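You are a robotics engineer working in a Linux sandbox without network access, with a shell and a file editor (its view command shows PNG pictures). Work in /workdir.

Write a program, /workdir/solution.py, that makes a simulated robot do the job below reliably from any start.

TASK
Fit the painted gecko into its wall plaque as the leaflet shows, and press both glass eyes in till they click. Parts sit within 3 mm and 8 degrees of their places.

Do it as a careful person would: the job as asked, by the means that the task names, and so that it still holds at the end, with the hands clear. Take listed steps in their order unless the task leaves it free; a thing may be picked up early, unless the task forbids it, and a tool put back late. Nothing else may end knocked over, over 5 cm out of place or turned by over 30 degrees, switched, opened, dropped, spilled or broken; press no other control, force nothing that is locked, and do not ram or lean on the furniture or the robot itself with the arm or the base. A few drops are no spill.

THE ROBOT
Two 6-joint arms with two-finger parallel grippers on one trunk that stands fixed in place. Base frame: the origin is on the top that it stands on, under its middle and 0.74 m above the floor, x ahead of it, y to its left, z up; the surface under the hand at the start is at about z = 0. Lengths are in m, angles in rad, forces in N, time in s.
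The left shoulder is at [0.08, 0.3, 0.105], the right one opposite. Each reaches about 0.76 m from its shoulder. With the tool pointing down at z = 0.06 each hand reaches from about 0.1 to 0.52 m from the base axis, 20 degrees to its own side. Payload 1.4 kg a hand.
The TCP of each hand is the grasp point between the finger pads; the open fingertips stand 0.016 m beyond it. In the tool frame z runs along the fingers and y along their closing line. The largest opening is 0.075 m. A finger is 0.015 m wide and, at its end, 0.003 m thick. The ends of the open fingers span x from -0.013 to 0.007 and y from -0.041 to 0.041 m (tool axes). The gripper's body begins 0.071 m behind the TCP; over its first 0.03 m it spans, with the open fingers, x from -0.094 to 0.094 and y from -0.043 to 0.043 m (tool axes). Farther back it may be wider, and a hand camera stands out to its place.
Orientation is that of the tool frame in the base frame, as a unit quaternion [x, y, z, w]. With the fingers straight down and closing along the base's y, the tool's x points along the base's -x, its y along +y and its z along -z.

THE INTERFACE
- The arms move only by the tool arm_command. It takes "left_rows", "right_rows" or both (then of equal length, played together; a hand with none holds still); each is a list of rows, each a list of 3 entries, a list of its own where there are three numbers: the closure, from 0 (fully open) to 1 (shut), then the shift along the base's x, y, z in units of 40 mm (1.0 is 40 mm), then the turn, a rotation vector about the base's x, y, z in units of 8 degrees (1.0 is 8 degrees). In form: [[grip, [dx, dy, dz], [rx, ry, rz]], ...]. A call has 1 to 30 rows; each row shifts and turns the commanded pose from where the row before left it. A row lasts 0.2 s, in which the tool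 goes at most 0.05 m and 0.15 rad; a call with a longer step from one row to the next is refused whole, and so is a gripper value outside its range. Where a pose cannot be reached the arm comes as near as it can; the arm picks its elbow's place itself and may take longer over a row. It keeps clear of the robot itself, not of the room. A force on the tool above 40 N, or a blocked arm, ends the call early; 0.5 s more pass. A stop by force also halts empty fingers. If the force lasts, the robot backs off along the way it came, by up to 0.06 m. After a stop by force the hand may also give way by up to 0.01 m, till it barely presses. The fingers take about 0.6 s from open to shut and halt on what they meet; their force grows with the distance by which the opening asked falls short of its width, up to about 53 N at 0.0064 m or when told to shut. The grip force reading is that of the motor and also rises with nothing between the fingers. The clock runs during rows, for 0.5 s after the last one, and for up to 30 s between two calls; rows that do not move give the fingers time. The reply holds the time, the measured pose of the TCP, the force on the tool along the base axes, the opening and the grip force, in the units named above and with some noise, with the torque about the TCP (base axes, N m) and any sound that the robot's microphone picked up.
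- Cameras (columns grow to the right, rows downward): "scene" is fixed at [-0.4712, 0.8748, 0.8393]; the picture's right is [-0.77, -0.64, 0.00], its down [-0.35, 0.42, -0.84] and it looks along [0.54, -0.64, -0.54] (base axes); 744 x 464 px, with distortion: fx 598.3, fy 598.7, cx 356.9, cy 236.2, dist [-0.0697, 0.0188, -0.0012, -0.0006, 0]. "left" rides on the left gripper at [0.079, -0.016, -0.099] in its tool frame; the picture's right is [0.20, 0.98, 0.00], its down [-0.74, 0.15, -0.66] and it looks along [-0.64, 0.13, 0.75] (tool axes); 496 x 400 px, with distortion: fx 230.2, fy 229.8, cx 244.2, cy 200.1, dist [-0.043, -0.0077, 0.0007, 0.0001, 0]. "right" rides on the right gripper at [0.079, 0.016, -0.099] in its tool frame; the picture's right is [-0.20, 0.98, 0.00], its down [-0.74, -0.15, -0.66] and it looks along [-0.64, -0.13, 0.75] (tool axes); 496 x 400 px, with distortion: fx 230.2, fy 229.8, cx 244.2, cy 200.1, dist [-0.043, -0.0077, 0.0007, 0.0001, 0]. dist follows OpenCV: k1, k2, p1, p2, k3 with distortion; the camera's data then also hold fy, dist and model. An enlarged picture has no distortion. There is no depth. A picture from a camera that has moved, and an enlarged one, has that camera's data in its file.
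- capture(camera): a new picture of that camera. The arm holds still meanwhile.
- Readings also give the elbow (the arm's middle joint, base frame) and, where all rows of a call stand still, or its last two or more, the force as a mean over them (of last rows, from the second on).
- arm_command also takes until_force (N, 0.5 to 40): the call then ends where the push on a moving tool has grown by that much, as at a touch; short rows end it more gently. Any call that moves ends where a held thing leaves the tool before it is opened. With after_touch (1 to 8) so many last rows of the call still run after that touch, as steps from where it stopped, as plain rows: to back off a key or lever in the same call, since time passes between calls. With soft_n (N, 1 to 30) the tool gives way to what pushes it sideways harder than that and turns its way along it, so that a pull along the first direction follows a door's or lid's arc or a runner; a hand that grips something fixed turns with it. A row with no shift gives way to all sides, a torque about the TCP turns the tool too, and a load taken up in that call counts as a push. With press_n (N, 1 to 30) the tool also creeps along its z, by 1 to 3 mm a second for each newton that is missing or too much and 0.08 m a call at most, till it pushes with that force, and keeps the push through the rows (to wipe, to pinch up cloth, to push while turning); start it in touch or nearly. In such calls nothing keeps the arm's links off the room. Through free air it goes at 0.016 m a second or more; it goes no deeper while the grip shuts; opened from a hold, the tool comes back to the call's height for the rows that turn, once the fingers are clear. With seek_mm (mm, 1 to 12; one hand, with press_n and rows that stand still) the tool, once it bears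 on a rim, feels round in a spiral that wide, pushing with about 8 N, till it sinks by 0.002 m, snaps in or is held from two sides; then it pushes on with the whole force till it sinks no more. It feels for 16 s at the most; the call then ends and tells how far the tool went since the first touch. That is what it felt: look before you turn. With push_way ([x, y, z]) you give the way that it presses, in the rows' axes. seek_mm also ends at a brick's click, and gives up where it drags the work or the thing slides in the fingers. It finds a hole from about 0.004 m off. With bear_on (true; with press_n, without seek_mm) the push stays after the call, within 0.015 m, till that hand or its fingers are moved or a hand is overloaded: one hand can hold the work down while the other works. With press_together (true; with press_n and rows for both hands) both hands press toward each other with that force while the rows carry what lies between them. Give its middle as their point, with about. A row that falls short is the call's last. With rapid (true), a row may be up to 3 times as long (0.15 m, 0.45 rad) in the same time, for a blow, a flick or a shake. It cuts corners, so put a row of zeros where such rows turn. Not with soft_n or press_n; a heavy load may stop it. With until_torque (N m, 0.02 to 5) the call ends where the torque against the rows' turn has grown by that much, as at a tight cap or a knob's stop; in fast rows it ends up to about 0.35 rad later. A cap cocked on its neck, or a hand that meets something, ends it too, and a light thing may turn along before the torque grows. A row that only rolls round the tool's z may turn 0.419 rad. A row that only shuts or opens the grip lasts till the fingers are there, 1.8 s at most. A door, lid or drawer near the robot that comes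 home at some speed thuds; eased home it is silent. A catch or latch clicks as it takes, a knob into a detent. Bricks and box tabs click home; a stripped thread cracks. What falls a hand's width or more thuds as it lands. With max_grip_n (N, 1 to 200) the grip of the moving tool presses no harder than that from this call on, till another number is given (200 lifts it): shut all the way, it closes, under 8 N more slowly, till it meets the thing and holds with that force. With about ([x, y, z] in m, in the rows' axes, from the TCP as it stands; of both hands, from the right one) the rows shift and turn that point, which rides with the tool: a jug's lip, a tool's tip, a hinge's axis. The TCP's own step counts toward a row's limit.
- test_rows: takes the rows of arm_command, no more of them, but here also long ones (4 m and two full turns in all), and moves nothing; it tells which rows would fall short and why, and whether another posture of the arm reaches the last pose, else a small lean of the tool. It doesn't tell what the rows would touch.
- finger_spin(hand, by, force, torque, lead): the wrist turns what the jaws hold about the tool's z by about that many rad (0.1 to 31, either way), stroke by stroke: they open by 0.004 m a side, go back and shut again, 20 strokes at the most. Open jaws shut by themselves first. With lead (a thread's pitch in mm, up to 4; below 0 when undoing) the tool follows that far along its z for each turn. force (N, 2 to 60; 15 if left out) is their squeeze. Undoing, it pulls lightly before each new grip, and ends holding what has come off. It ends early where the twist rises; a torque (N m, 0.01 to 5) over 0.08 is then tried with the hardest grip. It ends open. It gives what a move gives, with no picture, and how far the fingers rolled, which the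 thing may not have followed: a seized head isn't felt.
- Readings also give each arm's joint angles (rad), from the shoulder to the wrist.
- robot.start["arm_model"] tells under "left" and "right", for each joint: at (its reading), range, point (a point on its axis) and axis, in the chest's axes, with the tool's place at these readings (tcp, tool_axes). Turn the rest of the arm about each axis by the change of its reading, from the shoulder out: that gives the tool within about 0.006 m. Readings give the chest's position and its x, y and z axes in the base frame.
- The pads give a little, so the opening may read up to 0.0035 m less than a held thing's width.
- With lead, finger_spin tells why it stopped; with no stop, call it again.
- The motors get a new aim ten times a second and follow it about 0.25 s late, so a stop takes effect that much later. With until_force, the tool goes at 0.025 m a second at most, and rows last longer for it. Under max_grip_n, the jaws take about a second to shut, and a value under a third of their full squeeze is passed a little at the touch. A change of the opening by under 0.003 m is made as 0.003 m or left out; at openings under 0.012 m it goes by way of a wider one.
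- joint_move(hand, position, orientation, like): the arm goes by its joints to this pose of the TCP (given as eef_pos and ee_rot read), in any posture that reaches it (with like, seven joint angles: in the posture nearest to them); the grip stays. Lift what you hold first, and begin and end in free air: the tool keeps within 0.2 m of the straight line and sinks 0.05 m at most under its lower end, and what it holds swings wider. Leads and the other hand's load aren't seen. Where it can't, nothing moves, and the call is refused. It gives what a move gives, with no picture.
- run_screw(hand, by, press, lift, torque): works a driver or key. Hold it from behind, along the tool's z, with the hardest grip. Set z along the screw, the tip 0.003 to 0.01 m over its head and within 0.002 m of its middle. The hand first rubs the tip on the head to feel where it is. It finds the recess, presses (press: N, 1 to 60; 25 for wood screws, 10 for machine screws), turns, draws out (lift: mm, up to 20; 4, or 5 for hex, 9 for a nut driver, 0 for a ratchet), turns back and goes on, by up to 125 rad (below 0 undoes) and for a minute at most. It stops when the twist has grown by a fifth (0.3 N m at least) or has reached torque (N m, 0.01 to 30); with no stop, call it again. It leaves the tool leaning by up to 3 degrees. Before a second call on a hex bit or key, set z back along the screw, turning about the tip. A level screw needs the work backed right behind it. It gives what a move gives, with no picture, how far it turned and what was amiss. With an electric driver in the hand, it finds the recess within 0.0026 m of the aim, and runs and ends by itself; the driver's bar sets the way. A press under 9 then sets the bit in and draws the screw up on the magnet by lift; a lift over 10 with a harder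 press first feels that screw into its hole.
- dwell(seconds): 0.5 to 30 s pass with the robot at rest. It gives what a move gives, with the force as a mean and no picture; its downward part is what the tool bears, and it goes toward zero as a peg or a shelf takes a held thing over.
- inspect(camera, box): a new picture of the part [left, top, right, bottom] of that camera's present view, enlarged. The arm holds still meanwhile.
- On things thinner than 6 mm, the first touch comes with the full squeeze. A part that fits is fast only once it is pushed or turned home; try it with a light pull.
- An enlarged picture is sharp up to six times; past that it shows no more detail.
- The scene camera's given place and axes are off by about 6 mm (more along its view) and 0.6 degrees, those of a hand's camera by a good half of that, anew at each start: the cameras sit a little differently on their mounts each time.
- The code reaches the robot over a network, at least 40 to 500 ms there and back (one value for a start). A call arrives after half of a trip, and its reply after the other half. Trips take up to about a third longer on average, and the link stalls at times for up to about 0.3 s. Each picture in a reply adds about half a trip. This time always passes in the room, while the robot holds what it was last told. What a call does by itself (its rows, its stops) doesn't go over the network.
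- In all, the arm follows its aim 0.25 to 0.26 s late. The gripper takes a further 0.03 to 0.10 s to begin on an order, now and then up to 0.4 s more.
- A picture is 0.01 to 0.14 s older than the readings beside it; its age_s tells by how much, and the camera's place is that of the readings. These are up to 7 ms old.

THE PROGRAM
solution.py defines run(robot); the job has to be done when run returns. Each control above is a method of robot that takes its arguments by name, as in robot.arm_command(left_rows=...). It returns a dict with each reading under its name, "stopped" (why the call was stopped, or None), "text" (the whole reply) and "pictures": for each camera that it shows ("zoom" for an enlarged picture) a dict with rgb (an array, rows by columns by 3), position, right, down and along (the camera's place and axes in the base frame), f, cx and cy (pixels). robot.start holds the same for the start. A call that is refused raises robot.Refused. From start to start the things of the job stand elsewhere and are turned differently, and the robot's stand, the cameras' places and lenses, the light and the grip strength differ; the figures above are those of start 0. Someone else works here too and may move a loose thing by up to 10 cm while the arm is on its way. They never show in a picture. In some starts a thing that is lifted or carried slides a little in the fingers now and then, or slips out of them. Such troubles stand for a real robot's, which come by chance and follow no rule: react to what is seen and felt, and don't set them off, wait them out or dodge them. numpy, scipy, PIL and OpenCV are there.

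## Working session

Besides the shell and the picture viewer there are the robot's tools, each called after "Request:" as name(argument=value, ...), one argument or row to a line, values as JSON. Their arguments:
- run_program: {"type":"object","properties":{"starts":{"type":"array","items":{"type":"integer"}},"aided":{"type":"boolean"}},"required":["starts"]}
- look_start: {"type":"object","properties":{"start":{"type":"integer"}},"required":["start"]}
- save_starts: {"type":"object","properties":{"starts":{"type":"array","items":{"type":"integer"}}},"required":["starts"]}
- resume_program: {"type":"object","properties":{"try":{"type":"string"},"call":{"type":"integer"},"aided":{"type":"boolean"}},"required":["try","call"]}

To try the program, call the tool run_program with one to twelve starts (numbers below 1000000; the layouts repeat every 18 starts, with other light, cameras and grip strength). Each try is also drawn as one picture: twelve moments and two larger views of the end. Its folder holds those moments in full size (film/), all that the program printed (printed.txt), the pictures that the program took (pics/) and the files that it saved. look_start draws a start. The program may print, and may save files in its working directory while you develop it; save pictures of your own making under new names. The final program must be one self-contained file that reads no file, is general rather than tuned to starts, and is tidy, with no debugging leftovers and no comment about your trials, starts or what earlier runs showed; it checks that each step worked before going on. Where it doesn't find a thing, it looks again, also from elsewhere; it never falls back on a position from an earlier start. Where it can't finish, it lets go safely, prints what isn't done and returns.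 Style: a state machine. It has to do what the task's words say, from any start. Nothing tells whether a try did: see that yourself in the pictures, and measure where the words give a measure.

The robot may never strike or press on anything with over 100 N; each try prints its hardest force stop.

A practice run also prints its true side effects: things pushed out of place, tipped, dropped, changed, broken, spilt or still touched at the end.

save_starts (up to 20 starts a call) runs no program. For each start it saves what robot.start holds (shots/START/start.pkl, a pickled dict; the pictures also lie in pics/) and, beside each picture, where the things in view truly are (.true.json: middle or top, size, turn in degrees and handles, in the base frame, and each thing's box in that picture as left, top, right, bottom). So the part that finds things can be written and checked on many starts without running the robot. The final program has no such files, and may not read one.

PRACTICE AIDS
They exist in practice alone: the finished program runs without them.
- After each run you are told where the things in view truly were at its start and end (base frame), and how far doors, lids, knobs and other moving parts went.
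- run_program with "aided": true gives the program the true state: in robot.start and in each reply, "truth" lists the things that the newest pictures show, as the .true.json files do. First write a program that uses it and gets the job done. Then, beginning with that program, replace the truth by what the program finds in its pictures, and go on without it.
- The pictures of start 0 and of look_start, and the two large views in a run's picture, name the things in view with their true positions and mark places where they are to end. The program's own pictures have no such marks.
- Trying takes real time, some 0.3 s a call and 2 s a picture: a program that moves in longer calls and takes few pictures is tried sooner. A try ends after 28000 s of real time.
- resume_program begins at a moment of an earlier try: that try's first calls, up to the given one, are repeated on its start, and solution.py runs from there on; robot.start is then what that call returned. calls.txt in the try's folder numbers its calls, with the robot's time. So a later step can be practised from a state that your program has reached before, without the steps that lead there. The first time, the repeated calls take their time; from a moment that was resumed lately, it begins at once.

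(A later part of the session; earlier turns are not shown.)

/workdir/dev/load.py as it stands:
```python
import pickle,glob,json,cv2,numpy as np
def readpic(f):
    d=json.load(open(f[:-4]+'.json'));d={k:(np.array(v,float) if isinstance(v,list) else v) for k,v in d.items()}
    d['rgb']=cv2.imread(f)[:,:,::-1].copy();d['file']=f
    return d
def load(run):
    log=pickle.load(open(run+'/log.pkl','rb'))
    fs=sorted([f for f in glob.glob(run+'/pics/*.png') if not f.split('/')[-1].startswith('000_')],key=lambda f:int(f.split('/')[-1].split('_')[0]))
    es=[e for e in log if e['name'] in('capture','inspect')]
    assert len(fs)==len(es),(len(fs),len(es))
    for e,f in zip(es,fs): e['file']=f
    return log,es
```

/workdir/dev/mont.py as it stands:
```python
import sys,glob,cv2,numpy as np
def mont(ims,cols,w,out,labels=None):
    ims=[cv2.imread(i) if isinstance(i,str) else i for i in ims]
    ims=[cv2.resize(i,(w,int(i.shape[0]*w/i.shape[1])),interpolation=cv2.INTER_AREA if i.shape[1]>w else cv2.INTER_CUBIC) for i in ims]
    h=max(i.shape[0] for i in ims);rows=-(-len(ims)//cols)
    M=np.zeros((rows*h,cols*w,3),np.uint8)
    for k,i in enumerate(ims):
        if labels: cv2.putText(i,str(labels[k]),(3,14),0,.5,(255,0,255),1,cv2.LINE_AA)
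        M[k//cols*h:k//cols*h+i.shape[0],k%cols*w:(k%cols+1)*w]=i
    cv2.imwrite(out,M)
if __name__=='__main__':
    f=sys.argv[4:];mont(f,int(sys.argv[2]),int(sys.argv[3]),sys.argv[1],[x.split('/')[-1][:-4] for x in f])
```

```bash
cd /workdir; cut -c1-220 src/b_shapes.py | head -80; cat src/c_view.py
```

```text
# --------------------------------------------------------------------------------------
# The kit's shapes, in mm. The plaque's frame has its origin in the plaque's middle, the
# gecko's head towards -x and z up. A part's frame has the same axes once it is fitted.
# --------------------------------------------------------------------------------------

def millimetres(text):
    return np.array([row.split(",") for row in text.split()], float) / 1000


RECESS = millimetres("""
    121.68,-27.71 120.64,-25.57 109.73,-7.94 104.5,-1.71 84.19,13.79 82.44,15.02 80.32,15.79
    54.63,22.78 50.42,23.66 20.22,21.39 16.46,21.64 10.21,21.55 9.12,21.84 1.97,40.3 2.12,40.79
    19.42,51.38 20.21,50.96 26.1,46.05 28.37,45.53 30.62,46.17 31.95,47.48 36,57.26 37.49,59.99
    37.37,61.92 35.57,64.53 31.07,73.05 29.41,74.87 27.78,75.36 25.86,75.41 15.89,76.8 14.82,76.73
    13.1,76.18 11.59,74.69 10.87,72.34 12.32,64.44 11.97,63.8 -12.08,51.14 -13.81,49.76
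    -14.95,48.41 -15.95,45.99 -15.87,41.83 -10.26,21.76 -10.54,21.28 -26.27,20.59 -47.89,19.17
    -48.02,19.96 -44.54,40.1 -44.84,42.23 -45.77,44.36 -48.65,47.06 -64.67,60.23 -64.92,60.99
    -62.14,68.42 -62.18,70.69 -63.41,72.72 -65.73,73.8 -79.44,74.49 -81.53,73.18 -88.1,64.94
    -89.32,63.84 -90.33,61.9 -87.58,48.97 -87.14,47.79 -85.7,45.95 -84.19,45.28 -82.66,45.2
    -81.55,45.46 -75.3,49.03 -74.11,49.55 -60.74,37.59 -60.75,36.76 -65.56,17.86 -67.78,17.53
    -79.72,16.43 -81.87,17.72 -91.77,23.91 -96.7,25.95 -109.14,27.28 -113.83,27.66 -118.32,26.95
    -122.5,25.26 -136.36,17.64 -137.9,16.47 -139.43,14.65 -140.48,12.35 -140.45,7.95 -139.46,5.56
    -138.35,4.08 -126.48,-6.18 -122.93,-8.92 -118.06,-10.89 -107.65,-13.79 -102.25,-14.53
    -96.77,-13.84 -84.56,-10.97 -71.16,-17.15 -71.02,-17.77 -77.42,-33.03 -77.84,-33.72
    -97.62,-39.74 -102.71,-32.54 -104.02,-31.91 -106.08,-31.57 -108.2,-32.26 -109.39,-33.46
    -116.83,-42.8 -117.42,-44.77 -117.43,-46 -114.31,-57.68 -113.32,-59.4 -110.83,-61.16
    -99.99,-65.39 -97.09,-65.19 -95.05,-63.15 -94.59,-61.95 -94.01,-54.01 -93.64,-53.55
    -70.62,-47.42 -68.23,-46.6 -67.19,-45.76 -65.75,-44.12 -59,-30.73 -56.36,-24.93 -55.59,-23.58
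    -54.49,-22.61 -25.28,-24.54 -19.24,-23.82 -7.32,-19.4 -6.9,-19.61 -6.85,-20.04 -8.21,-37.87
    -7.42,-41.22 -6.73,-42.67 -4.3,-44.83 -2.41,-45.79 22.35,-56.4 22.69,-56.79 21.84,-65.14
    22.52,-66.95 23.82,-68.35 25.4,-69.01 27.56,-69.03 39.39,-66.57 40.35,-66.02 41.8,-64.62
    45.22,-56.62 46.9,-53.4 47.44,-51.61 47.1,-49.67 45.59,-47.74 40.6,-38.07 38.36,-36.84
    37.21,-36.71 35.31,-37.24 34.64,-37.7 29.13,-43.11 28.62,-43.35 9.58,-33.83 8.99,-33.32
    8.93,-32.69 11.79,-16.13 12.66,-11.47 26.77,-4.84 50.35,0.22 61.36,-1.53 74.06,-3.6
    94.51,-16.47 105.55,-32.29 105.48,-33.85 104.59,-43.86 102.78,-45.4 96.35,-50.24 95.53,-50.51
    79.86,-48.2 76.62,-49 74.72,-50.41 73.26,-53.13 73.15,-56.16 73.8,-58.06 74.86,-59.69
    77.55,-61.47 95.79,-64.84 99.92,-64.84 101.69,-63.95 117.13,-53.46 118.55,-51.62 119.27,-49.43
    121.66,-32.13""")

# name: (place in the plaque, outline, painted dots as x, y, radius), in the leaflet's order
SHAPES = {
    "body": ("-29.77,-1.52", """
        61.47,8.98 60.87,12.7 59.33,15.96 57.36,18.49 54.97,20.36 50.78,22.08 44.41,22.38
        28.58,22.38 -1.18,21.03 -17.66,19.77 -25.5,19.4 -47.79,17.42 -51.62,16.82 -54.16,15.74
        -56.89,13.88 -59.57,10.63 -61.34,6.52 -61.68,2.77 -61.23,0.06 -59.93,-3.34 -57.82,-6.17
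        -55.7,-7.93 -53.52,-9.14 -31.2,-19.16 -29.38,-19.77 -24.06,-20.34 5.45,-22.22 10.78,-21.31
        32.8,-13.33 54.43,-3.37 57.55,-1.06 59.84,2.02 61.06,5.39""", """
        30.25,15.94,2.42 48.29,14.6,2.42 -6.3,13.33,3.31 3.53,12.84,2.19 -25.63,11.95,2.02
        13.15,10.37,2.93 -45.35,9.77,2.92 56.72,9.9,1.89 22.88,6.87,2.83 -33.94,5.4,2.93
        45.02,2.03,1.69 12.78,0.71,1.71 31.91,-0.03,1.98 -14.86,-3.2,2.32 -24.87,-3.53,2.06
        -51.1,-4.92,2.15 -40.08,-5.18,2.06 3.19,-8.56,2.14 28.05,-9.78,3.06 -29.85,-11.68,3.12
        17.02,-10.32,1.7 -20.32,-15.87,2.36 8.74,-18.29,1.84"""),
    "head": ("-111.43,6.35", """
        -27.64,7.06 -28.29,5.22 -28.3,2.13 -27.25,-0.39 -25.63,-2.23 -16.28,-10.45 -11.2,-14.54
        -5.94,-16.63 2.98,-19.12 8.94,-20.09 14.54,-19.43 22.17,-17.46 23.2,-16.62 23.13,-15.59
        20.32,-11.87 18.9,-8.11 18.4,-4.6 18.65,-1.76 19.8,1.87 21.84,5.17 23.41,6.7 27.46,9.26
        28.01,10.15 28.02,11.02 26.76,12 19.24,16.85 14.48,18.8 -1.59,20.59 -6.58,19.94
        -11.26,18.02 -24.97,10.1 -26.44,8.85""", """
        -9.66,11.92,2.31 10.43,11.87,2.16 20.56,9.63,2.28 -22.42,5.68,3.18 14.37,1.65,2.01
        3.26,0.07,3.24 -10.81,-3,3.1 14.26,-8.98,2.7"""),
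    "thick tail": ("66.47,3.39", """
        -39.7,17.1 -39.79,15.58 -37.37,13.25 -35.98,11.41 -34.26,7.42 -33.76,3.66 -34.24,-0.16
        -35.88,-4.27 -35.88,-5.22 -35.14,-5.96 -33.97,-5.92 -20.88,-3.38 -16.2,-2.31 7.07,-6.02
        8.14,-6.34 27.21,-18.49 31.18,-19.58 33.15,-19.36 35.93,-18.17 38.28,-15.7 39.2,-13.95
        39.52,-11.73 39.32,-9.58 38.6,-7.4 36.96,-5.28 16.36,10.51 13.56,11.67 -12.88,18.74
        -16.56,19.37 -38.56,17.71""", """
        -22.54,15.36,2.07 -12.31,13.58,2.94 9.95,7.49,3.27 -5.59,6.57,3.23 -18.23,6.05,2.72
        16.07,-1.82,3.16 25.71,-1.8,2.13 31.22,-10.33,1.91"""),
    "curled tail": ("97.78,-36.86", """
        11.32,27.93 10.09,27.53 8.42,23.65 5.6,20.77 3.06,19.52 0.39,18.88 -0.12,17.76 0.12,16.88
        8.75,4.42 7.52,-7.87 -1.57,-14.46 -6.4,-13.8 -16.23,-12.19 -18.07,-12.16 -20.61,-12.84
        -23.06,-15.02 -23.81,-18.03 -23.04,-21.14 -20.76,-23.32 -2.04,-27.23 1.68,-27.34
        4.49,-25.88 5.45,-24.99 17.61,-16.94 19.88,-14.54 20.55,-12.78 23.04,4.26 23.06,8.77
        22.13,10.71""", """
        13.51,16.23,2.27 14.12,4.7,2.88 8.95,-11.4,2.04 -17.14,-17.59,2.41 3.45,-21.98,2.24
        -6.37,-22.7,1.99"""),
    "left front leg": ("-86.98,-41.75", """
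        29.85,18.36 29.18,18.88 26.18,19.35 18.09,23.06 16.89,23.06 16.13,22.19 10.25,8.45
        9.55,7.27 -10.36,1.31 -11.13,1.44 -11.92,2.18 -16.2,8.37 -18.61,9.35 -20.64,8.83 -21.79,7.7


# --------------------------------------------------------------------------------------
# Pictures, and fitting known edges to them
# --------------------------------------------------------------------------------------

def blur(image, sigma):
    return cv2.GaussianBlur(image, (0, 0), sigma)


class View:
    """One picture with its lens and the camera's pose in the base frame."""

    def __init__(self, picture):
        self.rgb = picture["rgb"].astype(np.float32)
        self.size = np.array(self.rgb.shape[1::-1])
        self.focal = np.array([picture["f"], picture.get("fy", picture["f"])])
        self.centre = np.array([picture["cx"], picture["cy"]])
        self.dist = np.array(picture.get("dist", np.zeros(5)), float)
        u, _, v = np.linalg.svd(np.c_[picture["right"], picture["down"], picture["along"]])
        self.pose = pose(u @ v, picture["position"])
        self.hidden = np.zeros(self.rgb.shape[:2], np.uint8)
        red, green, blue = np.moveaxis(blur(self.rgb, 0.6), 2, 0)
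        self.red = red
        self.leaf = green - red
        self.green = (green - np.maximum(red, blue)) / (red + green + blue + 40)
        self.amber = (red - blue) / (red + blue + 30)

    def pixels(self, points):
        """Where points in the camera's frame show."""
        depth = np.maximum(points[..., 2], 1e-3)
        x, y = points[..., 0] / depth, points[..., 1] / depth
        if self.dist.any():
            k1, k2, p1, p2, k3 = self.dist
            r = np.minimum(x * x + y * y, 3.0)
            x, y = (x * k + 2 * p1 * x * y + p2 * (r + 2 * x * x),
                    y * k + 2 * p2 * x * y + p1 * (r + 2 * y * y))
        return np.clip(np.stack([x, y], -1) * self.focal + self.centre, -9000, 9000)

    def shows(self, points):
        """Where points in the base frame show."""
        return self.pixels(apply(inv(self.pose), points))

    def rays(self, pixels):
        """Unit directions in the camera's frame through pixels."""
        pixels = np.asarray(pixels, float)
        ideal = (pixels.reshape(-1, 1, 2) - self.centre) / self.focal
        ideal = cv2.undistortPoints(ideal, np.eye(3), self.dist)[:, 0]
        return unit(at_height(ideal, 1.0)).reshape(pixels.shape[:-1] + (3,))

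    def on_level(self, pixels, z):
        """The points at a height in the base frame that pixels show."""
        rays = self.rays(pixels) @ self.pose[:3, :3].T
        run = (z - self.pose[2, 3]) / np.minimum(rays[..., 2], -1e-3)
        return self.pose[:3, 3] + rays * run[..., None]

    @staticmethod
    def sample(image, pixels):
        flat = pixels.reshape(-1, 2)
        values = ndimage.map_coordinates(image, flat.T[::-1], order=1, mode="nearest")
        return values.reshape(pixels.shape[:-1])

    def open_at(self, pixels, hidden=None, border=2):
        """Which pixels lie in the picture with nothing known in front of them."""
        hidden = self.hidden if hidden is None else hidden
        inside = ((pixels >= border) & (pixels <= self.size - 1 - border)).all(-1)
        index = np.clip(np.rint(pixels).astype(int), 0, self.size - 1)
        return inside & (hidden[index[..., 1], index[..., 0]] == 0)

    def fill_hull(self, mask, points):
        hull = cv2.convexHull(self.pixels(points).astype(np.float32))
        cv2.fillConvexPoly(mask, np.rint(hull).astype(np.int32), 1)

    def fill_prism(self, mask, M, outline, bottom, top):
        """Draw an upright prism that has the pose M in the camera's frame."""
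        low, high = (np.rint(self.pixels(apply(M, at_height(outline, z)))).astype(np.int32)
                     for z in (bottom, top))
        cv2.fillPoly(mask, [high], 1)
        for wall in np.stack([low, np.roll(low, -1, 0), np.roll(high, -1, 0), high], 1):
            cv2.fillConvexPoly(mask, wall, 1)


class Edges:
    """Points on a thing's edges: across each, along its normal, a channel rises."""

    def __init__(self, points, tangents, normals, channel, contrast, sigma, hidden=None):
        self.points, self.tangents, self.normals = points, tangents, normals
        self.channel, self.contrast, self.sigma, self.hidden = channel, contrast, sigma, hidden

    def measure(self, view, M, reach):
        """Look across each open point; give the points, their directions, the finds and hits."""
        seen = apply(M, self.points)
        here = view.pixels(seen)
        along = unit(view.pixels(apply(M, self.points + 1e-4 * self.tangents)) - here)
        across = np.c_[along[:, 1], -along[:, 0]]
        step = view.pixels(apply(M, self.points + 1e-4 * self.normals)) - here
        across *= np.sign((across * step).sum(1))[:, None]
        keep = (seen[:, 2] > 0.02) & view.open_at(here, self.hidden)
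        keep &= view.open_at(here + 2 * across, self.hidden)
        keep &= view.open_at(here - 2 * across, self.hidden)
        if not keep.any():
            return self.points[keep], across[keep], here[keep], np.zeros(0, bool)
        here, across = here[keep], across[keep]
        span = np.clip(reach * view.focal[0] / seen[keep, 2], 1.5, 40)
        offsets = np.arange(-np.ceil(span.max()) - 3, np.ceil(span.max()) + 3.1, 0.5)
        line = here[:, None] + offsets[:, None] * across[:, None]
        profile = view.sample(self.channel, line)
        rise = ndimage.gaussian_filter1d(profile, 1.6, axis=1, order=1, mode="nearest") * 6
        nearness = np.where(abs(offsets) <= span[:, None], 1 - 0.5 * (offsets / span[:, None]) ** 2, 0)
        peaks = (rise >= np.roll(rise, 1, 1)) & (rise > np.roll(rise, -1, 1))
        merit = rise * nearness * peaks * view.open_at(line, self.hidden)
        best = np.clip(merit.argmax(1), 1, len(offsets) - 2)
        rows = np.arange(len(best))
        before, peak, after = (rise[rows, best + k] for k in (-1, 0, 1))
        fraction = np.clip(0.5 * (after - before) / (2 * peak - before - after + 1e-9), -1, 1)
        found = here + (offsets[best] + 0.5 * fraction)[:, None] * across
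        return self.points[keep], across, found, (merit[rows, best] > 0) & (peak > self.contrast)


class Fit:
    """A thing's pose in the camera's frame, its weight, and how well each kind of edge agrees."""

    def __init__(self, M, information, counts, shares):
        self.M, self.information, self.counts, self.shares = M, information, counts, shares
        self.count = int(sum(counts))
        self.share = np.dot(counts, shares) / max(self.count, 1)


def fit_edges(view, edges_at, M, reaches, prior, spread):
    """Refine the pose M on the edges that edges_at(M) lists, held loosely to a prior pose."""
    stiffness = np.diag(1 / np.asarray(spread, float) ** 2) if np.ndim(spread) == 1 else spread
    for reach in reaches:
        groups = edges_at(M)
        measured = [group.measure(view, M, reach) for group in groups]
        points, across, found, hits = (np.concatenate(column) for column in zip(*measured))
        kinds = np.concatenate([np.full(len(m[0]), i) for i, m in enumerate(measured)])
        sigma = np.array([group.sigma for group in groups])[kinds]
        if hits.sum() < 6:
            return Fit(M, np.zeros((6, 6)), [0] * len(groups), [0] * len(groups))
        for softness in (1.0, 0.6, 0.4, 0.4):
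            seen = apply(M, points)
            scale = view.focal[0] / seen[:, 2]
            error = ((view.pixels(seen) - found) * across).sum(1)
            slope = np.c_[across, -(across * seen[:, :2]).sum(1) / seen[:, 2]] * scale[:, None]
            slope = slope @ M[:3, :3]
            jacobian = np.c_[slope, np.cross(points, slope)]
            cutoff = np.maximum(1.6 * softness * reach * scale, 3 * sigma)
            weight = hits * np.maximum(1 - (error / cutoff) ** 2, 0) ** 2 / sigma ** 2
            information = (jacobian.T * weight) @ jacobian
            pull = (jacobian.T * weight) @ error + stiffness @ untwist(inv(prior) @ M)
            M = M @ twist(-np.linalg.solve(information + stiffness, pull))
    agrees = hits & (abs(error) < np.maximum(0.0005 * scale, 0.8))
    counts = [(kinds == i).sum() for i in range(len(groups))]
    shares = [agrees[kinds == i].sum() / max(count, 1) for i, count in enumerate(counts)]
    return Fit(M, information, counts, shares)


def score_poses(view, image, poses, probes, weights):
    """For many poses in the camera's frame, the weighted sum of an image at a thing's probes."""
    padded = np.pad(np.where(view.hidden > 0, 0, image), 1).astype(np.float32)
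    scores = []
    for chunk in np.array_split(poses.astype(np.float32), 1 + len(poses) * len(probes) // 500000):
        seen = probes.astype(np.float32) @ chunk[:, :3, :3].transpose(0, 2, 1) + chunk[:, None, :3, 3]
        index = np.clip(view.pixels(seen) + 1.5, 0, view.size + 1).astype(np.int32)
        scores.append(padded[index[..., 1], index[..., 0]] @ weights)
    return np.concatenate(scores)


def slid_poses(M, reach, step, turns=(0.0,), axes=None):
    """The pose M shifted over a grid and turned, within its own level or that of given axes."""
    axes = M[:3, :3] if axes is None else axes
    run = np.arange(-round(reach / step), round(reach / step) + 1) * step
    shifts = at_height(np.stack(np.meshgrid(run, run), -1).reshape(-1, 2), 0) @ axes.T
    poses = np.array([pose(rot(axes[:, 2] * turn) @ M[:3, :3], M[:3, 3]) for turn in turns])
    poses = np.repeat(poses[:, None], len(shifts), 1)
    poses[:, :, :3, 3] += shifts
    return poses.reshape(-1, 4, 4)
```

```bash
cd /workdir; cat src/d_parts.py src/e_table.py
```

```text
# --------------------------------------------------------------------------------------
# The gecko's parts: recognised by their painted dots, measured by dots and outline
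# --------------------------------------------------------------------------------------

GREEN = 0.02  # from here on View.green is the gecko's paint


def upright_edges(points, normals, z, *measuring):
    normals = at_height(normals, 0)
    return Edges(at_height(points, z), np.cross(UP, normals), normals, *measuring)


def triangles(points, neighbours, reach):
    """Counter-clockwise triples of points near each other that do not lie on a line."""
    distances = norm(points[:, None] - points)
    found = set()
    for i, row in enumerate(distances):
        near = [j for j in np.argsort(row)[1:neighbours + 1] if row[j] < reach]
        found.update(tuple(sorted((i, j, k))) for j, k in itertools.combinations(near, 2))
    triples = np.array(sorted(found), int).reshape(-1, 3)
    areas = np.linalg.det(points[triples[:, 1:]] - points[triples[:, :1]])
    triples[areas < 0] = triples[areas < 0, ::-1]
    return triples[abs(areas) > 3e-5]


def painted_dots(view):
    """The pixels of the bright spots that have green paint around them."""
    paint = (view.green > GREEN) & (view.hidden == 0)
    if paint.sum() < 30:
        return np.zeros((0, 2))
    spots = view.on_level(np.argwhere(paint)[::7, ::-1], 0.02) - view.pose[:3, 3]
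    scale = view.focal[0] / np.percentile(spots @ view.pose[:3, 2], 10)
    size = int(np.clip(0.005 * scale, 3, 30)) * 2 + 1
    disc = cv2.getStructuringElement(cv2.MORPH_ELLIPSE, (size, size))
    bright = cv2.morphologyEx(view.red, cv2.MORPH_TOPHAT, disc)
    local = cv2.dilate(bright, np.ones((size // 2 | 1,) * 2, np.uint8))
    labels, _ = ndimage.label((bright > np.maximum(14, 0.5 * local)) & (view.hidden == 0))
    pixels = []
    for label, box in enumerate(ndimage.find_objects(labels), 1):
        box = tuple(slice(max(span.start - 3, 0), span.stop + 3) for span in box)
        spot = labels[box] == label
        if spot.sum() < max(3, 1.5e-6 * scale ** 2 / 4) or not paint[box].any():
            continue
        ring = ndimage.binary_dilation(spot, iterations=3) & ~ndimage.binary_dilation(spot)
        if paint[box][ring].mean() > 0.6 and paint[box][spot].mean() < 0.7:
            row, column = ndimage.center_of_mass(bright[box] * spot)
            pixels.append((box[1].start + column, box[0].start + row))
    return np.array(pixels).reshape(-1, 2)


class Part:
    """One piece of the gecko; pose is where it was last seen, seat where it lies in the plaque."""

    def __init__(self, name):
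        place, self.outline, dots = map(millimetres, SHAPES[name])
        self.name, self.pose, self.seat = name, None, None
        self.place = pose(position=(*place[0], BOARD))
        self.dots, self.radii = dots[:, :2], dots[:, 2]
        self.rim, self.outward = along_outline(self.outline, 0.0015)
        self.radius = norm(self.outline).max()
        self.rings = (self.dots[:, None] + self.radii[:, None, None] * circle(12)).reshape(-1, 2)
        self.inward = np.tile(-circle(12), (len(dots), 1))
        triples = triangles(self.dots, 7, 0.06)
        self.triples = np.vstack([np.roll(triples, k, 1) for k in range(3)])

    def hide(self, view, mask, M):
        view.fill_prism(mask, M, self.outline, -HALF, HALF)

    def skyline(self, view, M):
        """Which points of the top's outline have none of the part's walls behind them."""
        own = np.zeros_like(view.hidden)
        self.hide(view, own, M)
        beyond = self.rim + self.outward * max(0.0012, 2.5 * M[2, 3] / view.focal[0])
        away = ((inv(M)[:2, 3] - self.rim) * self.outward).sum(1) < 0
        return away & view.open_at(view.pixels(apply(M, at_height(beyond, HALF))), own)

    def edges(self, view, M):
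        sky = self.skyline(view, M)
        return [upright_edges(self.rings, self.inward, HALF, view.red, 14, 0.3),
                upright_edges(self.rim[sky], -self.outward[sky], HALF - 0.0004, view.leaf, 12, 0.7)]

    def best_of(self, view, poses):
        """Of many similar poses, the one whose paint and dots match the picture best."""
        inside = (self.rim - 0.0015 * self.outward)[::2]
        inside = inside[(norm(inside[:, None] - self.dots) > self.radii + 0.001).all(1)]
        outside = (self.rim + 0.002 * self.outward)[self.skyline(view, poses[len(poses) // 2])][::2]
        weights = np.r_[np.ones(len(inside)), -np.ones(len(outside)), np.full(len(self.dots), -6)]
        image = blur(np.clip(view.green / GREEN - 0.8, -1, 1), 0.0004 * view.focal[0] / poses[0, 2, 3])
        probes = at_height(np.r_[inside, outside, self.dots], HALF)
        return poses[score_poses(view, image, poses, probes, weights).argmax()]

    def refine(self, view, M, spread=(0.01,) * 3 + (0.3,) * 3):
        """The fit from a close guess, or None unless dots and outline both agree."""
        fit = fit_edges(view, lambda M: self.edges(view, M), M, (0.002, 0.0015, 0.001, 0.0007), M, spread)
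        enough = fit.counts[0] >= 20 and fit.counts[1] >= 10
        return fit if enough and fit.shares[0] > 0.7 and fit.shares[1] > 0.55 else None

    def follow(self, view, M, reach=0.006):
        """The fit from a guess that may be off by some millimetres and degrees."""
        poses = slid_poses(M, reach, 0.001, np.arange(-9, 10, 3) * DEG)
        return self.refine(view, self.best_of(view, poses)) or self.recognise(view, painted_dots(view))

    def matches(self, view, spots):
        """Likely pairings of the dots with spots on a level, from triangles that fit rigidly."""
        seen = triangles(spots, 4, 0.05)
        if not len(seen):
            return
        own = np.linalg.inv(self.dots[self.triples[:, 1:]] - self.dots[self.triples[:, :1]])
        maps = own[:, None] @ (spots[seen[:, 1:]] - spots[seen[:, :1]])
        rays = unit(at_height(spots[seen[:, 0]], 0.02) - view.pose[:3, 3])[:, :2]
        metric = maps @ (np.eye(2) - rays[:, :, None] * rays[:, None]) @ maps.swapaxes(-1, -2)
        least, most = np.moveaxis(np.sqrt(abs(np.linalg.eigvalsh(metric))), -1, 0)
        i, j = np.nonzero((abs(most - 1) < 0.2) & (least > 0.25))
        if not len(i):
            return
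        offsets = self.dots - self.dots[self.triples[i, :1]]
        misses, nearest = KDTree(spots).query(offsets @ maps[i, j] + spots[seen[j, :1]])
        merit = np.maximum(1 - (misses / (0.0015 + 0.04 * norm(offsets))) ** 2, 0)
        tried = set()
        for k in np.argsort(0.5 * abs(most[i, j] - 1) - merit.sum(1))[:40]:
            paired = np.flatnonzero(merit[k] > 0)
            key = (*paired, *nearest[k, paired])
            if len(paired) >= max(3, min(len(self.dots) // 2 + 1, 7)) and key not in tried:
                tried.add(key)
                yield paired, nearest[k, paired]

    def recognise(self, view, pixels):
        """Find the part anywhere in the picture by the pattern of the dots at these pixels."""
        if len(pixels) < 3:
            return None
        rays = view.rays(pixels)
        ideal = rays[:, :2] / rays[:, 2:]
        paint = np.clip(view.green / GREEN - 0.8, -1, 1)
        inside = at_height(self.rim - 0.002 * self.outward, HALF)
        guesses = []
        for own, seen in itertools.islice(self.matches(view, view.on_level(pixels, 0.02)[:, :2]), 12):
            lens = (at_height(self.dots[own], 0), ideal[seen], np.eye(3), None)
            if len(own) == 3:
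                _, turns, shifts = cv2.solveP3P(*lens, flags=cv2.SOLVEPNP_AP3P)
            else:
                _, turns, shifts, _ = cv2.solvePnPGeneric(*lens, flags=cv2.SOLVEPNP_IPPE)
            for turn, shift in zip(turns, shifts):
                M = twist(np.r_[shift.ravel(), turn.ravel()]) @ pose(position=-HALF * UP)
                if np.isfinite(M).all() and -0.04 < (view.pose @ M)[2, 3] < 0.12:
                    covered = score_poses(view, paint, M[None], inside, np.ones(len(inside)))[0]
                    guesses.append((len(own) / len(self.dots) + covered / len(inside), M))
        guesses.sort(key=lambda guess: -guess[0])
        fits = [self.refine(view, M) for merit, M in guesses[:4] if merit > 0.8]
        return max(filter(None, fits), key=lambda fit: sum(fit.shares), default=None)


# --------------------------------------------------------------------------------------
# The flat things: plaque, boards and leaflet, found by their patterns as seen from above
# --------------------------------------------------------------------------------------

CORNER = np.array([0.0, -0.8])  # of the stretch of table that is searched and mapped
EXTENT = np.array([0.8, 1.6])
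CELL = 0.003
PLAQUE_OUTLINE = rectangle(0.31, 0.188)
BOARD_OUTLINE = rectangle(0.21, 0.26)
LEAFLET_WIDTH, LEAFLET_DEPTH, LEAFLET_HEIGHT, LEAFLET_LEAN = 0.42, 0.2, 0.27, 0.5


def from_above(view, image, z):
    """An image laid onto a level of the table, rows along y, and where the view reaches."""
    x, y = np.meshgrid(*(CORNER[k] + np.arange(0, EXTENT[k], CELL) for k in (0, 1)))
    seen = apply(inv(view.pose), np.stack([x, y, np.full_like(x, z)], -1))
    pixels = view.pixels(seen)
    reached = view.open_at(pixels) & (seen[..., 2] > 0.4 * norm(seen))
    return view.sample(image, pixels).astype(np.float32), reached


def find_pattern(image, layers, yaws, z):
    """The level pose at which polygons with given values match a map best, and the score."""
    half = int(max(norm(polygon).max() for polygon, _ in layers) / CELL) + 1
    padded, best = np.pad(image.astype(np.float32), half), (-np.inf, None)
    for yaw in yaws:
        pattern = np.zeros((2 * half + 1,) * 2, np.float32)
        for polygon, value in layers:
            corners = polygon @ rot_z(yaw)[:2, :2].T / CELL + half
            cv2.fillPoly(pattern, [np.rint(corners * 8).astype(np.int32)], value, shift=3)
        _, score, _, cell = cv2.minMaxLoc(cv2.matchTemplate(padded, pattern, cv2.TM_CCORR))
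        score /= abs(pattern).sum()
        if score > best[0]:
            best = score, flat_pose(*(CORNER + np.array(cell) * CELL), z, yaw)
    return best


def paleness(views, z):
    """A map that is 1 on paper and boards, -1 on wood and 0 where no view reaches."""
    total = weight = 0
    for view in views:
        red, blue = view.rgb[..., 0], view.rgb[..., 2]
        pale, reached = from_above(view, np.clip((blue / (red + 20) - 0.66) / 0.06, -1, 1), z)
        total, weight = total + pale * reached, weight + reached
    return total / np.maximum(weight, 1)


def find_leaflet(views):
    """The middle of the leaflet's front foot, with x pointing behind it, or None."""
    layers = [(rectangle(0.04, LEAFLET_WIDTH + 0.06) + (0.002, 0), -1),
              (rectangle(0.022, LEAFLET_WIDTH) + (0.011, 0), 1.4)]
    pale = paleness(views, 0)
    pale[:, :int(0.3 / CELL)] = 0
    score, foot = find_pattern(pale, layers, np.arange(-30, 31) * DEG, 0)
    return foot if score > 0.3 else None


def leaflet_corners(foot):
    ridge = LEAFLET_HEIGHT * LEAFLET_LEAN
    profile = [(0, 0), (ridge, LEAFLET_HEIGHT), (LEAFLET_DEPTH, 0)]
    return apply(foot, [(x, side * LEAFLET_WIDTH / 2, z) for x, z in profile for side in (1, -1)])


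def find_boards(views):
    pale, boards = paleness(views, BOARD), []
    layers = [(BOARD_OUTLINE * 1.12, -1), (BOARD_OUTLINE, 1), (BOARD_OUTLINE * 0.88, 0.15)]
    for _ in range(2):
        score, board = find_pattern(pale, layers, np.arange(-90, 90, 2) * DEG, 0)
        if score > 0.3:
            boards.append(board)
            corners = (apply(board, at_height(BOARD_OUTLINE, 0))[:, :2] - CORNER) / CELL
            cv2.fillPoly(pale, [corners.astype(np.int32)], -1)
    return boards


class Plaque:
    """Measured by the rim of its recess and by the dots of the parts that lie in it."""

    def __init__(self, parts):
        self.pose, self.parts = None, parts
        self.rim, self.outward = along_outline(RECESS, 0.0015)

    def seated(self):
        return [part for part in self.parts if part.seat is not None]

    def darkness(self, view):
        return np.where(view.green > GREEN, 0.5, 1.0).astype(np.float32) * view.red

    def edges(self, view, M):
        hidden = view.hidden.copy()
        for part in self.seated():
            part.hide(view, hidden, M @ part.seat)
        near = ((inv(M)[:2, 3] - self.rim) * self.outward).sum(1) > 0
        groups = [upright_edges(self.rim[side], self.outward[side], HALF, view.red, 20, sigma, hidden)
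                  for side, sigma in ((near, 0.3), (~near, 0.7))]
        for part in self.seated():
            points = apply(part.seat, at_height(part.rings, HALF))
            normals = at_height(part.inward, 0) @ part.seat[:3, :3].T
            groups.append(Edges(points, np.cross(UP, normals), normals, view.red, 14, 0.6))
        return groups

    def follow(self, view, M, reach=0.008, spread=(0.01,) * 3 + (0.02,) * 3):
        """The fit from a guess that may be off by as much as reach, or None."""
        dark = self.darkness(view)
        shown = view.pixels(apply(M, at_height(self.rim, HALF)))
        shown = shown[view.open_at(shown)]
        if len(shown) < 30:
            return None
        image = np.clip((blur(dark, 1.5) - view.sample(blur(dark, 12), shown).mean()) / 40, -1, 1)
        band = 0.002 + reach / 12
        probes = np.r_[(self.rim + band * self.outward)[::3], (self.rim - band * self.outward)[::3]]
        weights = np.repeat([1.0, -1.0], len(probes) // 2)
        poses = slid_poses(M, reach, reach / 8, np.linspace(-4, 4, 7) * reach)
        start = poses[score_poses(view, image, poses, at_height(probes, HALF), weights).argmax()]
        reaches = np.geomspace(0.001 + reach / 4, 0.0008, 6)
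        fit = fit_edges(view, lambda M: self.edges(view, M), start, reaches, M, spread)
        return fit if fit.count > 60 and fit.share > 0.6 else None

    def recognise(self, view):
        """Find the plaque anywhere in the picture."""
        dark, reached = from_above(view, self.darkness(view), 2 * HALF)
        around = blur(dark * reached, 10) / (blur(reached.astype(np.float32), 10) + 1e-6)
        image = np.clip((dark / (around + 1) - 1) / 0.2, -1, 1) * reached
        layers = [(PLAQUE_OUTLINE * 0.92, 0.3), (RECESS, -1)]
        _, guess = find_pattern(image, layers, np.arange(0, 360, 4) * DEG, HALF)
        return self.follow(view, inv(view.pose) @ guess, 0.02, (0.03,) * 3 + (0.06,) * 3)
```

```bash
cd /workdir; cat src/f_eyes.py src/g_hand.py; cat dev/lib.py
```

```text
# --------------------------------------------------------------------------------------
# The glass eyes. An eye's frame has its origin under the glass and z towards the pupil.
# --------------------------------------------------------------------------------------

def turned(profile):
    """Points on the surface that a list of radii and heights in mm sweeps round z."""
    return np.vstack([at_height(radius * circle(20), z) for radius, z in millimetres(profile)])


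GLASS = turned("6,0 5.8,6.5 4.7,9 2.9,10.5")
PEG = turned("2.3,0 2.3,-4.2 1.3,-6.2")
PUPIL = turned("2.5,10.8")
EYE_RADIUS, EYE_TOP, PEG_LENGTH = 0.006, 0.011, 0.0062
EYE_MIDDLE = np.array([0, 0, 0.005])
HOLDER_TOP = 0.018


def silhouette(view, M, points, *measuring):
    """The edges of a convex thing as the camera sees it, with normals pointing inward."""
    hull = points[cv2.convexHull(view.pixels(apply(M, points)).astype(np.float32), returnPoints=False)[:, 0]]
    sides = np.roll(hull, -1, 0) - hull
    rays = unit(hull - inv(M)[:3, 3])
    ends = np.cumsum(norm(np.cross(sides, rays)))
    stations = np.arange(0.0003, ends[-1], 0.0006)
    side = np.searchsorted(ends, stations)
    spots = hull[side] + sides[side] * (1 - (ends[side] - stations) / np.diff(ends, prepend=0)[side])[:, None]
    normals = unit(np.cross(sides[side], rays[side]))
    normals *= np.sign(((points.mean(0) - spots) * normals).sum(1))[:, None]
    return Edges(spots, unit(sides[side]), normals, *measuring)


def amber_spots(view):
    """Where on the table something small and amber shows, the most striking first."""
    amber, reached = from_above(view, view.amber, 0.015)
    amber = np.where(reached, amber, np.median(amber[reached]) if reached.any() else 0)
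    peaks = blur(amber, 1.0) - np.maximum(cv2.medianBlur(amber, 5) * 0 + blur(amber, 4), 0.25)
    found = np.argwhere((peaks == cv2.dilate(peaks, np.ones((7, 7), np.uint8))) & (peaks > 0.07))
    found = found[np.argsort(-peaks[tuple(found.T)])]
    return at_height(CORNER + found[:, ::-1] * CELL, 0.015), peaks[tuple(found.T)]


class Eye:
    """One glass eye; pose is where it was last seen, socket the hole that it is in."""

    name, radius = "eye", 0.011

    def __init__(self):
        self.pose, self.socket, self.home = None, None, False

    @staticmethod
    def hide(view, mask, M):
        view.fill_hull(mask, apply(M, np.r_[GLASS, PEG]))

    @staticmethod
    def edges(view, M, peg):
        facing = unit(inv(M)[:3, 3])[2]
        stem, glass = view.hidden.copy(), view.hidden.copy()
        if peg:
            view.fill_hull(stem, apply(M, PEG))
        view.fill_hull(glass, apply(M, GLASS * 1.1 - (0, 0, 0.0005)))
        pupil = silhouette(view, M, PUPIL, -view.red, 30, 0.3, None if facing > 0.3 else glass)
        return [silhouette(view, M, GLASS, view.amber, 0.06, 0.6, stem), pupil,
                silhouette(view, M, PEG, view.amber, 0.04, 1.5, glass if peg else glass + 1)]

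    def refine(self, view, M, spread, peg=True):
        """The fit from a close guess, or None unless the glass and the pupil agree."""
        reaches = (0.003, 0.002, 0.0015, 0.001, 0.0007, 0.0007)
        fit = fit_edges(view, lambda M: self.edges(view, M, peg), M, reaches, M, spread)
        inside = view.pixels(apply(fit.M, EYE_MIDDLE + at_height(0.004 * circle(12), 0)))
        amber = np.median(view.sample(view.amber, inside)) > 0.38
        pupil = fit.counts[1] < 8 or fit.shares[1] > 0.6
        return fit if amber and pupil and fit.counts[0] > 20 and fit.shares[0] > 0.7 else None

    def recognise(self, view, point):
        """Fit an eye, standing or lying any way round, to the amber nearest to a point."""
        seen = apply(inv(view.pose), point)
        scale = view.focal[0] / seen[2]
        rows, columns = np.indices(view.amber.shape)
        distance = norm(np.dstack([columns, rows]) - view.pixels(seen)) / scale
        merit = blur(np.clip(view.amber - 0.3, 0, 0.25) * (view.hidden == 0), 0.003 * scale)
        row, column = np.unravel_index((merit * np.exp(-(distance / 0.04) ** 2)).argmax(), merit.shape)
        middle = view.on_level((column, row), point[2])
        starts = [(np.eye(3), (0.02, 0.02, 0.01, 0.03, 0.03, 0.03), False)]
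        starts += [(rot_z(yaw) @ rot_y(-88 * DEG), (0.01, 0.02, 0.02, 0.4, 0.03, 0.03), True)
                   for yaw in np.arange(0, 360, 30) * DEG]
        fits = [self.refine(view, inv(view.pose) @ pose(axes, middle - axes @ EYE_MIDDLE), spread, peg)
                for axes, spread, peg in starts]
        return max(filter(None, fits), key=lambda fit: np.dot(fit.counts, 2 * np.array(fit.shares) - 1), default=None)


# --------------------------------------------------------------------------------------
# A hand: its arm's geometry, its camera and its moves
# --------------------------------------------------------------------------------------

# The joints: base yaw, shoulder, elbow, wrist pitch, wrist yaw, roll
JOINT_LOW = np.array([-2.4, -1.53, 0.04, -1.535, -1.53, -2.059])
JOINT_HIGH = np.array([2.4, 2.05, 3.05, 1.535, 1.53, 2.059])
SHOULDER = (0.02, 0.105)  # out from the base's axis, and up
UPPER_ARM, FOREARM, CRANK, WRIST = 0.264, np.hypot(0.245, 0.06), np.arctan2(0.06, 0.245), 0.074
WRIST_TO_TCP = np.array([0.044, 0, 0.1662])
MOUNTS = {"left": twist([0.079, -0.0165, -0.0995, -0.5994, -0.4884, 1.304]),
          "right": twist([0.079, 0.0164, -0.0994, -0.5146, -0.6327, 1.6905])}
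WIDEST = 0.075

# A finger's cross-sections from tip to root, in the tool's frame with y from its pad
FINGER = millimetres("""
    7,0,16 7,2.8,16 -6.6,2.8,14.8 -6.6,0,14.8
    7,0,-10.7 7,7.6,-10.7 -23,4,-10.7 -23,0,-10.7
    7,0,-58 7,28,-58 -55,24,-58 -55,0,-58""").reshape(3, 4, 3)
FINGERTIP = np.array([0, 0, 0.0154])
HOUSING = np.r_[grid(np.linspace(-0.094, 0.01, 6), np.linspace(-0.043, 0.043, 5), (-0.073, -0.1)),
                grid((0.066, 0.092), (-0.03, 0, 0.03), (-0.087, -0.112)),
                at_height(0.055 * circle(12) - (0.044, 0), -0.14),
                at_height(0.06 * circle(12) - (0.044, 0), -0.2)]


def fingers_at(points, opening):
    """A finger's points for both fingers at an opening."""
    return [(points + (0, opening / 2, 0)) * (1, side, 1) for side in (1, -1)]


def finger_points(opening):
    tip, knee, root = FINGER
    sections = [tip + share * (knee - tip) for share in (0, 0.15, 0.3, 0.6)]
    sections += [knee + share * (root - knee) for share in (0, 0.3, 0.6, 1)]
    return np.vstack(fingers_at(np.vstack(sections + [(tip + tip[::-1]) / 2]), opening))


class Link:
    """The robot, with its latest readings."""

    def __init__(self, robot):
        self.robot, self.readings = robot, robot.start

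    def act(self, control, **arguments):
        self.readings = getattr(self.robot, control)(**arguments)
        return self.readings

    def picture(self, camera, box=None):
        if box is None:
            return View(self.robot.capture(camera=camera)["pictures"][camera])
        return View(self.robot.inspect(camera=camera, box=box)["pictures"]["zoom"])

    def close_up(self, camera, lens, points, margin):
        """An enlarged picture round points in the camera's frame, or None if they are outside."""
        pixels = lens.pixels(points)
        if not (points[:, 2] > 0.02).all() or not ((pixels > 0) & (pixels < lens.size)).all(1).any():
            return None
        low, high = pixels.min(0), pixels.max(0)
        span = high - low + 2 * margin * lens.focal[0] / points[:, 2].mean()
        half = lens.size / 2 * np.clip((span / lens.size).max(), 1 / 6, 0.9)
        middle = np.clip((low + high) / 2, half, lens.size - half)
        return self.picture(camera, [int(value) for value in np.r_[middle - half, middle + half]])


class Hand:
    """Poses here are true ones: the readings with the errors found in the joints taken out."""

    def __init__(self, link, name):
        self.link, self.name = link, name
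        self.side = 1 if name == "left" else -1
        self.base = np.array([0.06, 0.3 * self.side, 0])
        self.lens = View(link.readings["pictures"][name])
        self.mount = MOUNTS[name]
        self.errors = np.zeros(12)  # of the six joints, then a shift and turn of the tool
        self.aim = self.reading()
        self.opening = WIDEST

    # Geometry

    def chain(self, joints):
        """The shoulder, elbow and wrist, and the tool's pose, for joint angles."""
        yaw, shoulder, elbow, pitch, wrist_yaw, roll = np.moveaxis(joints, -1, 0)
        swivel, pitch = rot_z(yaw), shoulder + elbow + pitch - np.pi
        points = [self.base + swivel @ (SHOULDER[0], 0, SHOULDER[1])]
        for length, angle in ((UPPER_ARM, shoulder), (FOREARM, shoulder + elbow - CRANK), (-WRIST, pitch)):
            points.append(points[-1] + swivel @ rot_y(angle) @ (length * UP))
        axes = swivel @ rot_y(pitch) @ rot_x(wrist_yaw) @ rot_z(roll) @ DOWN
        return points, pose(axes, points[-1] + axes @ WRIST_TO_TCP)

    def solve(self, T):
        """The joint angles for tool poses; NaN where they are out of reach."""
        x, y, z = np.moveaxis(apply(T, -WRIST_TO_TCP[None])[..., 0, :] - self.base, -1, 0)
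        yaw = np.arctan2(y, x)
        axes = rot_z(-yaw) @ T[..., :3, :3] @ DOWN
        pitch = np.arctan2(axes[..., 0, 2], axes[..., 2, 2])
        out = np.hypot(x, y) - SHOULDER[0] + WRIST * np.sin(pitch)
        up = z - SHOULDER[1] + WRIST * np.cos(pitch)
        cosine = (out ** 2 + up ** 2 - UPPER_ARM ** 2 - FOREARM ** 2) / (2 * UPPER_ARM * FOREARM)
        bend = np.arccos(np.where(abs(cosine) <= 1, cosine, np.nan))
        shoulder = np.arctan2(out, up) - np.arctan2(FOREARM * np.sin(bend), UPPER_ARM + FOREARM * cosine)
        return np.stack([yaw, shoulder, bend + CRANK, pitch + np.pi - shoulder - bend - CRANK,
                         -np.arcsin(np.clip(axes[..., 1, 2], -1, 1)),
                         np.arctan2(axes[..., 1, 0], axes[..., 1, 1])], -1)

    def true_pose(self, joints, errors=None):
        errors = self.errors if errors is None else errors
        return self.chain(joints + errors[:6])[1] @ twist(errors[6:])

    def joints_for(self, T):
        return self.solve(T @ inv(twist(self.errors[6:]))) - self.errors[:6]

    def leeway(self, T):
        """How far the joints stay from their limits and from a stretched arm at poses."""
        joints = self.joints_for(T)
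        room = np.minimum(joints - JOINT_LOW, JOINT_HIGH - joints).min(-1)
        return np.nan_to_num(np.minimum(room, (joints[..., 2] - CRANK - 0.2) / 2), nan=-1)

    # Readings

    def read(self, name):
        return self.link.readings[f"{self.name}_{name}"]

    def reading(self):
        """The tool's pose as the motors tell it."""
        q, side = self.read("joint angles"), self.side
        joints = np.array([-side * q[0], q[1], q[3], q[4], side * (q[5] - np.pi / 2), side * q[6]])
        return pose(self.chain(joints)[1][:3, :3], self.read("eef_pos"))

    def joints(self):
        return self.solve(self.reading())

    def tool(self):
        return self.true_pose(self.joints())

    def width(self):
        return self.read("width")

    # The camera

    def look(self, points=None, margin=0.02):
        """A picture with the gripper masked; enlarged round points in the base frame, if given."""
        camera = self.tool() @ self.mount
        view = None
        if points is not None:
            view = self.link.close_up(self.name, self.lens, apply(inv(camera), points), margin)
        view = view or self.link.picture(self.name)
        view.pose, view.hand, view.joints = camera, self, self.joints()
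        tool = inv(self.mount)
        for finger in fingers_at(FINGER, self.width()):
            for piece in (finger[:2], finger[1:]):
                view.fill_hull(view.hidden, apply(tool, piece.reshape(-1, 3)))
        view.fill_hull(view.hidden, apply(tool, grid((-0.09, 0.012), (-0.062, 0.062), (-0.06, -0.11))))
        size = 2 * int(0.006 * view.focal[0] + 0.5) + 1
        view.hidden = cv2.dilate(view.hidden, np.ones((size, size), np.uint8))
        return view

    def find_mount(self):
        """Measure where the camera sits from the outlines of the open fingers."""
        outline = millimetres("-19,0,-6 -6.6,0,14.8 7,0,16 7,2.8,16 6.8,7.6,-10.7 6.7,12,-21")
        inward = np.array([(0, 1, 0), (0, 1, 0), (0, 0, -1), (0, -1, 0), (0, -1, 0)])
        shares = np.linspace(0.1, 0.9, 10)[:, None, None]
        points = np.vstack(fingers_at((outline[:-1] + shares * np.diff(outline, axis=0)).reshape(-1, 3), WIDEST))
        tangents, normals = (np.vstack(fingers_at(np.tile(vectors, (10, 1)), 0))
                             for vectors in (unit(np.diff(outline, axis=0)), inward))
        guess = inv(MOUNTS[self.name])
        view = self.link.close_up(self.name, self.lens, apply(guess, points), 0.012)
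        dark = -np.clip(blur(view.rgb.max(2), 0.6), 50, 170)
        edges = Edges(points, tangents, normals, dark, 20, 1.0)
        poses = slid_poses(guess, 0.012, 0.001, axes=np.eye(3))
        probes = np.r_[points + 0.001 * normals, points - 0.003 * normals]
        start = poses[score_poses(view, blur(dark, 3), poses, probes, np.repeat([1, -1], len(points))).argmax()]
        fit = fit_edges(view, lambda M: [edges], start, (0.004, 0.003, 0.002, 0.001, 0.001), guess,
                        (0.005,) * 3 + (0.002,) * 3)
        if fit.share > 0.6:
            self.mount = inv(fit.M)
        return fit.share > 0.6

    # Moves

    def send(self, aims, **options):
        """Command poses as the motors read them, one a row. False if the arm was held up."""
        closure = float(np.clip(1 - self.opening / WIDEST, 0, 1))
        for first in range(0, len(aims), 30):
            rows = []
            for aim in aims[first:first + 30]:
                rows.append([closure, ((aim - self.aim)[:3, 3] / 0.04).tolist(),
                             (rotvec(aim @ inv(self.aim)) / (8 * DEG)).tolist()])
                self.aim = aim
            reply = self.link.act("arm_command", **{f"{self.name}_rows": rows}, **options)
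            if reply["stopped"] or "out of reach" in reply["text"]:
                note("held up", self.name, reply["stopped"], [k for k in reply if "reach" in k])  # DEV
                self.aim = self.reading()
                return False
        return True

    def line(self, aim, step):
        """The rows of a straight move from the present aim."""
        distance, angle = apart(self.aim, aim)
        shares = np.linspace(0, 1, int(max(distance / step, angle / min(8 * step, 0.12))) + 2)[1:]
        turn, shift = rotvec(aim @ inv(self.aim)), (aim - self.aim)[:3, 3]
        return [pose(rot(share * turn) @ self.aim[:3, :3], self.aim[:3, 3] + share * shift) for share in shares]

    def aim_for(self, T):
        return self.chain(self.joints_for(T))[1]

    def move(self, T, step=0.012, **options):
        """Go straight to a pose."""
        aim = self.aim_for(T)
        return np.isfinite(aim).all() and self.send(self.line(aim, step) + [aim], **options)

    def nudge(self, shift, turn=(0, 0, 0), step=0.012, **options):
        """Shift and turn the aim from where it is."""
        aim = pose(rot(turn) @ self.aim[:3, :3], self.aim[:3, 3] + shift)
        return self.send(self.line(aim, step) + [aim], **options)

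    def settle(self, T, tolerance=0.001, tries=5):
        """Work off the joints' lag at a pose; give the distance that is left."""
        for attempt in range(tries + 1):
            tool = self.tool()
            error = T[:3, 3] - tool[:3, 3]
            lag = norm((self.aim - self.reading())[:3, 3])
            if norm(error) < tolerance or attempt == tries or lag > 0.009:
                return norm(error)
            self.nudge(0.8 * error, 0.5 * rotvec(T @ inv(tool)))

    def sweep(self, corners):
        """Move the joints evenly through a list of joint angles, resting at each."""
        aims = []
        for start, end in itertools.pairwise([self.solve(self.aim)] + list(corners)):
            path = self.chain(np.linspace(start, end, 400))[1]
            moved = norm(np.diff(path[:, :3, 3], axis=0)) / 0.035
            turned = norm(rotvec(path[1:] @ inv(path[:-1]))) / 0.135
            rows = np.cumsum(np.maximum(moved, turned))
            marks = np.linspace(0, rows[-1], int(rows[-1]) + 2)[1:-1]
            aims += list(path[np.searchsorted(rows, marks)]) + [path[-1]] * 2
        return self.send(aims)

    def open_to(self, opening, **options):
        self.opening = min(opening, WIDEST)
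        self.send([self.aim] * 2, **options)
import glob,sys,pickle,json,time
sys.path.insert(0,'/workdir/dev')
from load import readpic,load
from mont import mont
for _f in sorted(glob.glob('/workdir/src/*.py')): exec(compile(open(_f).read(),_f,'exec'))
np.set_printoptions(precision=3,suppress=True,linewidth=170)
def truth(s): return json.load(open(f'/workdir/shots/{s%18}/pics/000_scene.true.json'))['things']
def tpose(t): return pose(rot_z(t['yaw']*DEG),t['centre'])
MM=np.array([1e3]*3+[1/DEG]*3)
```

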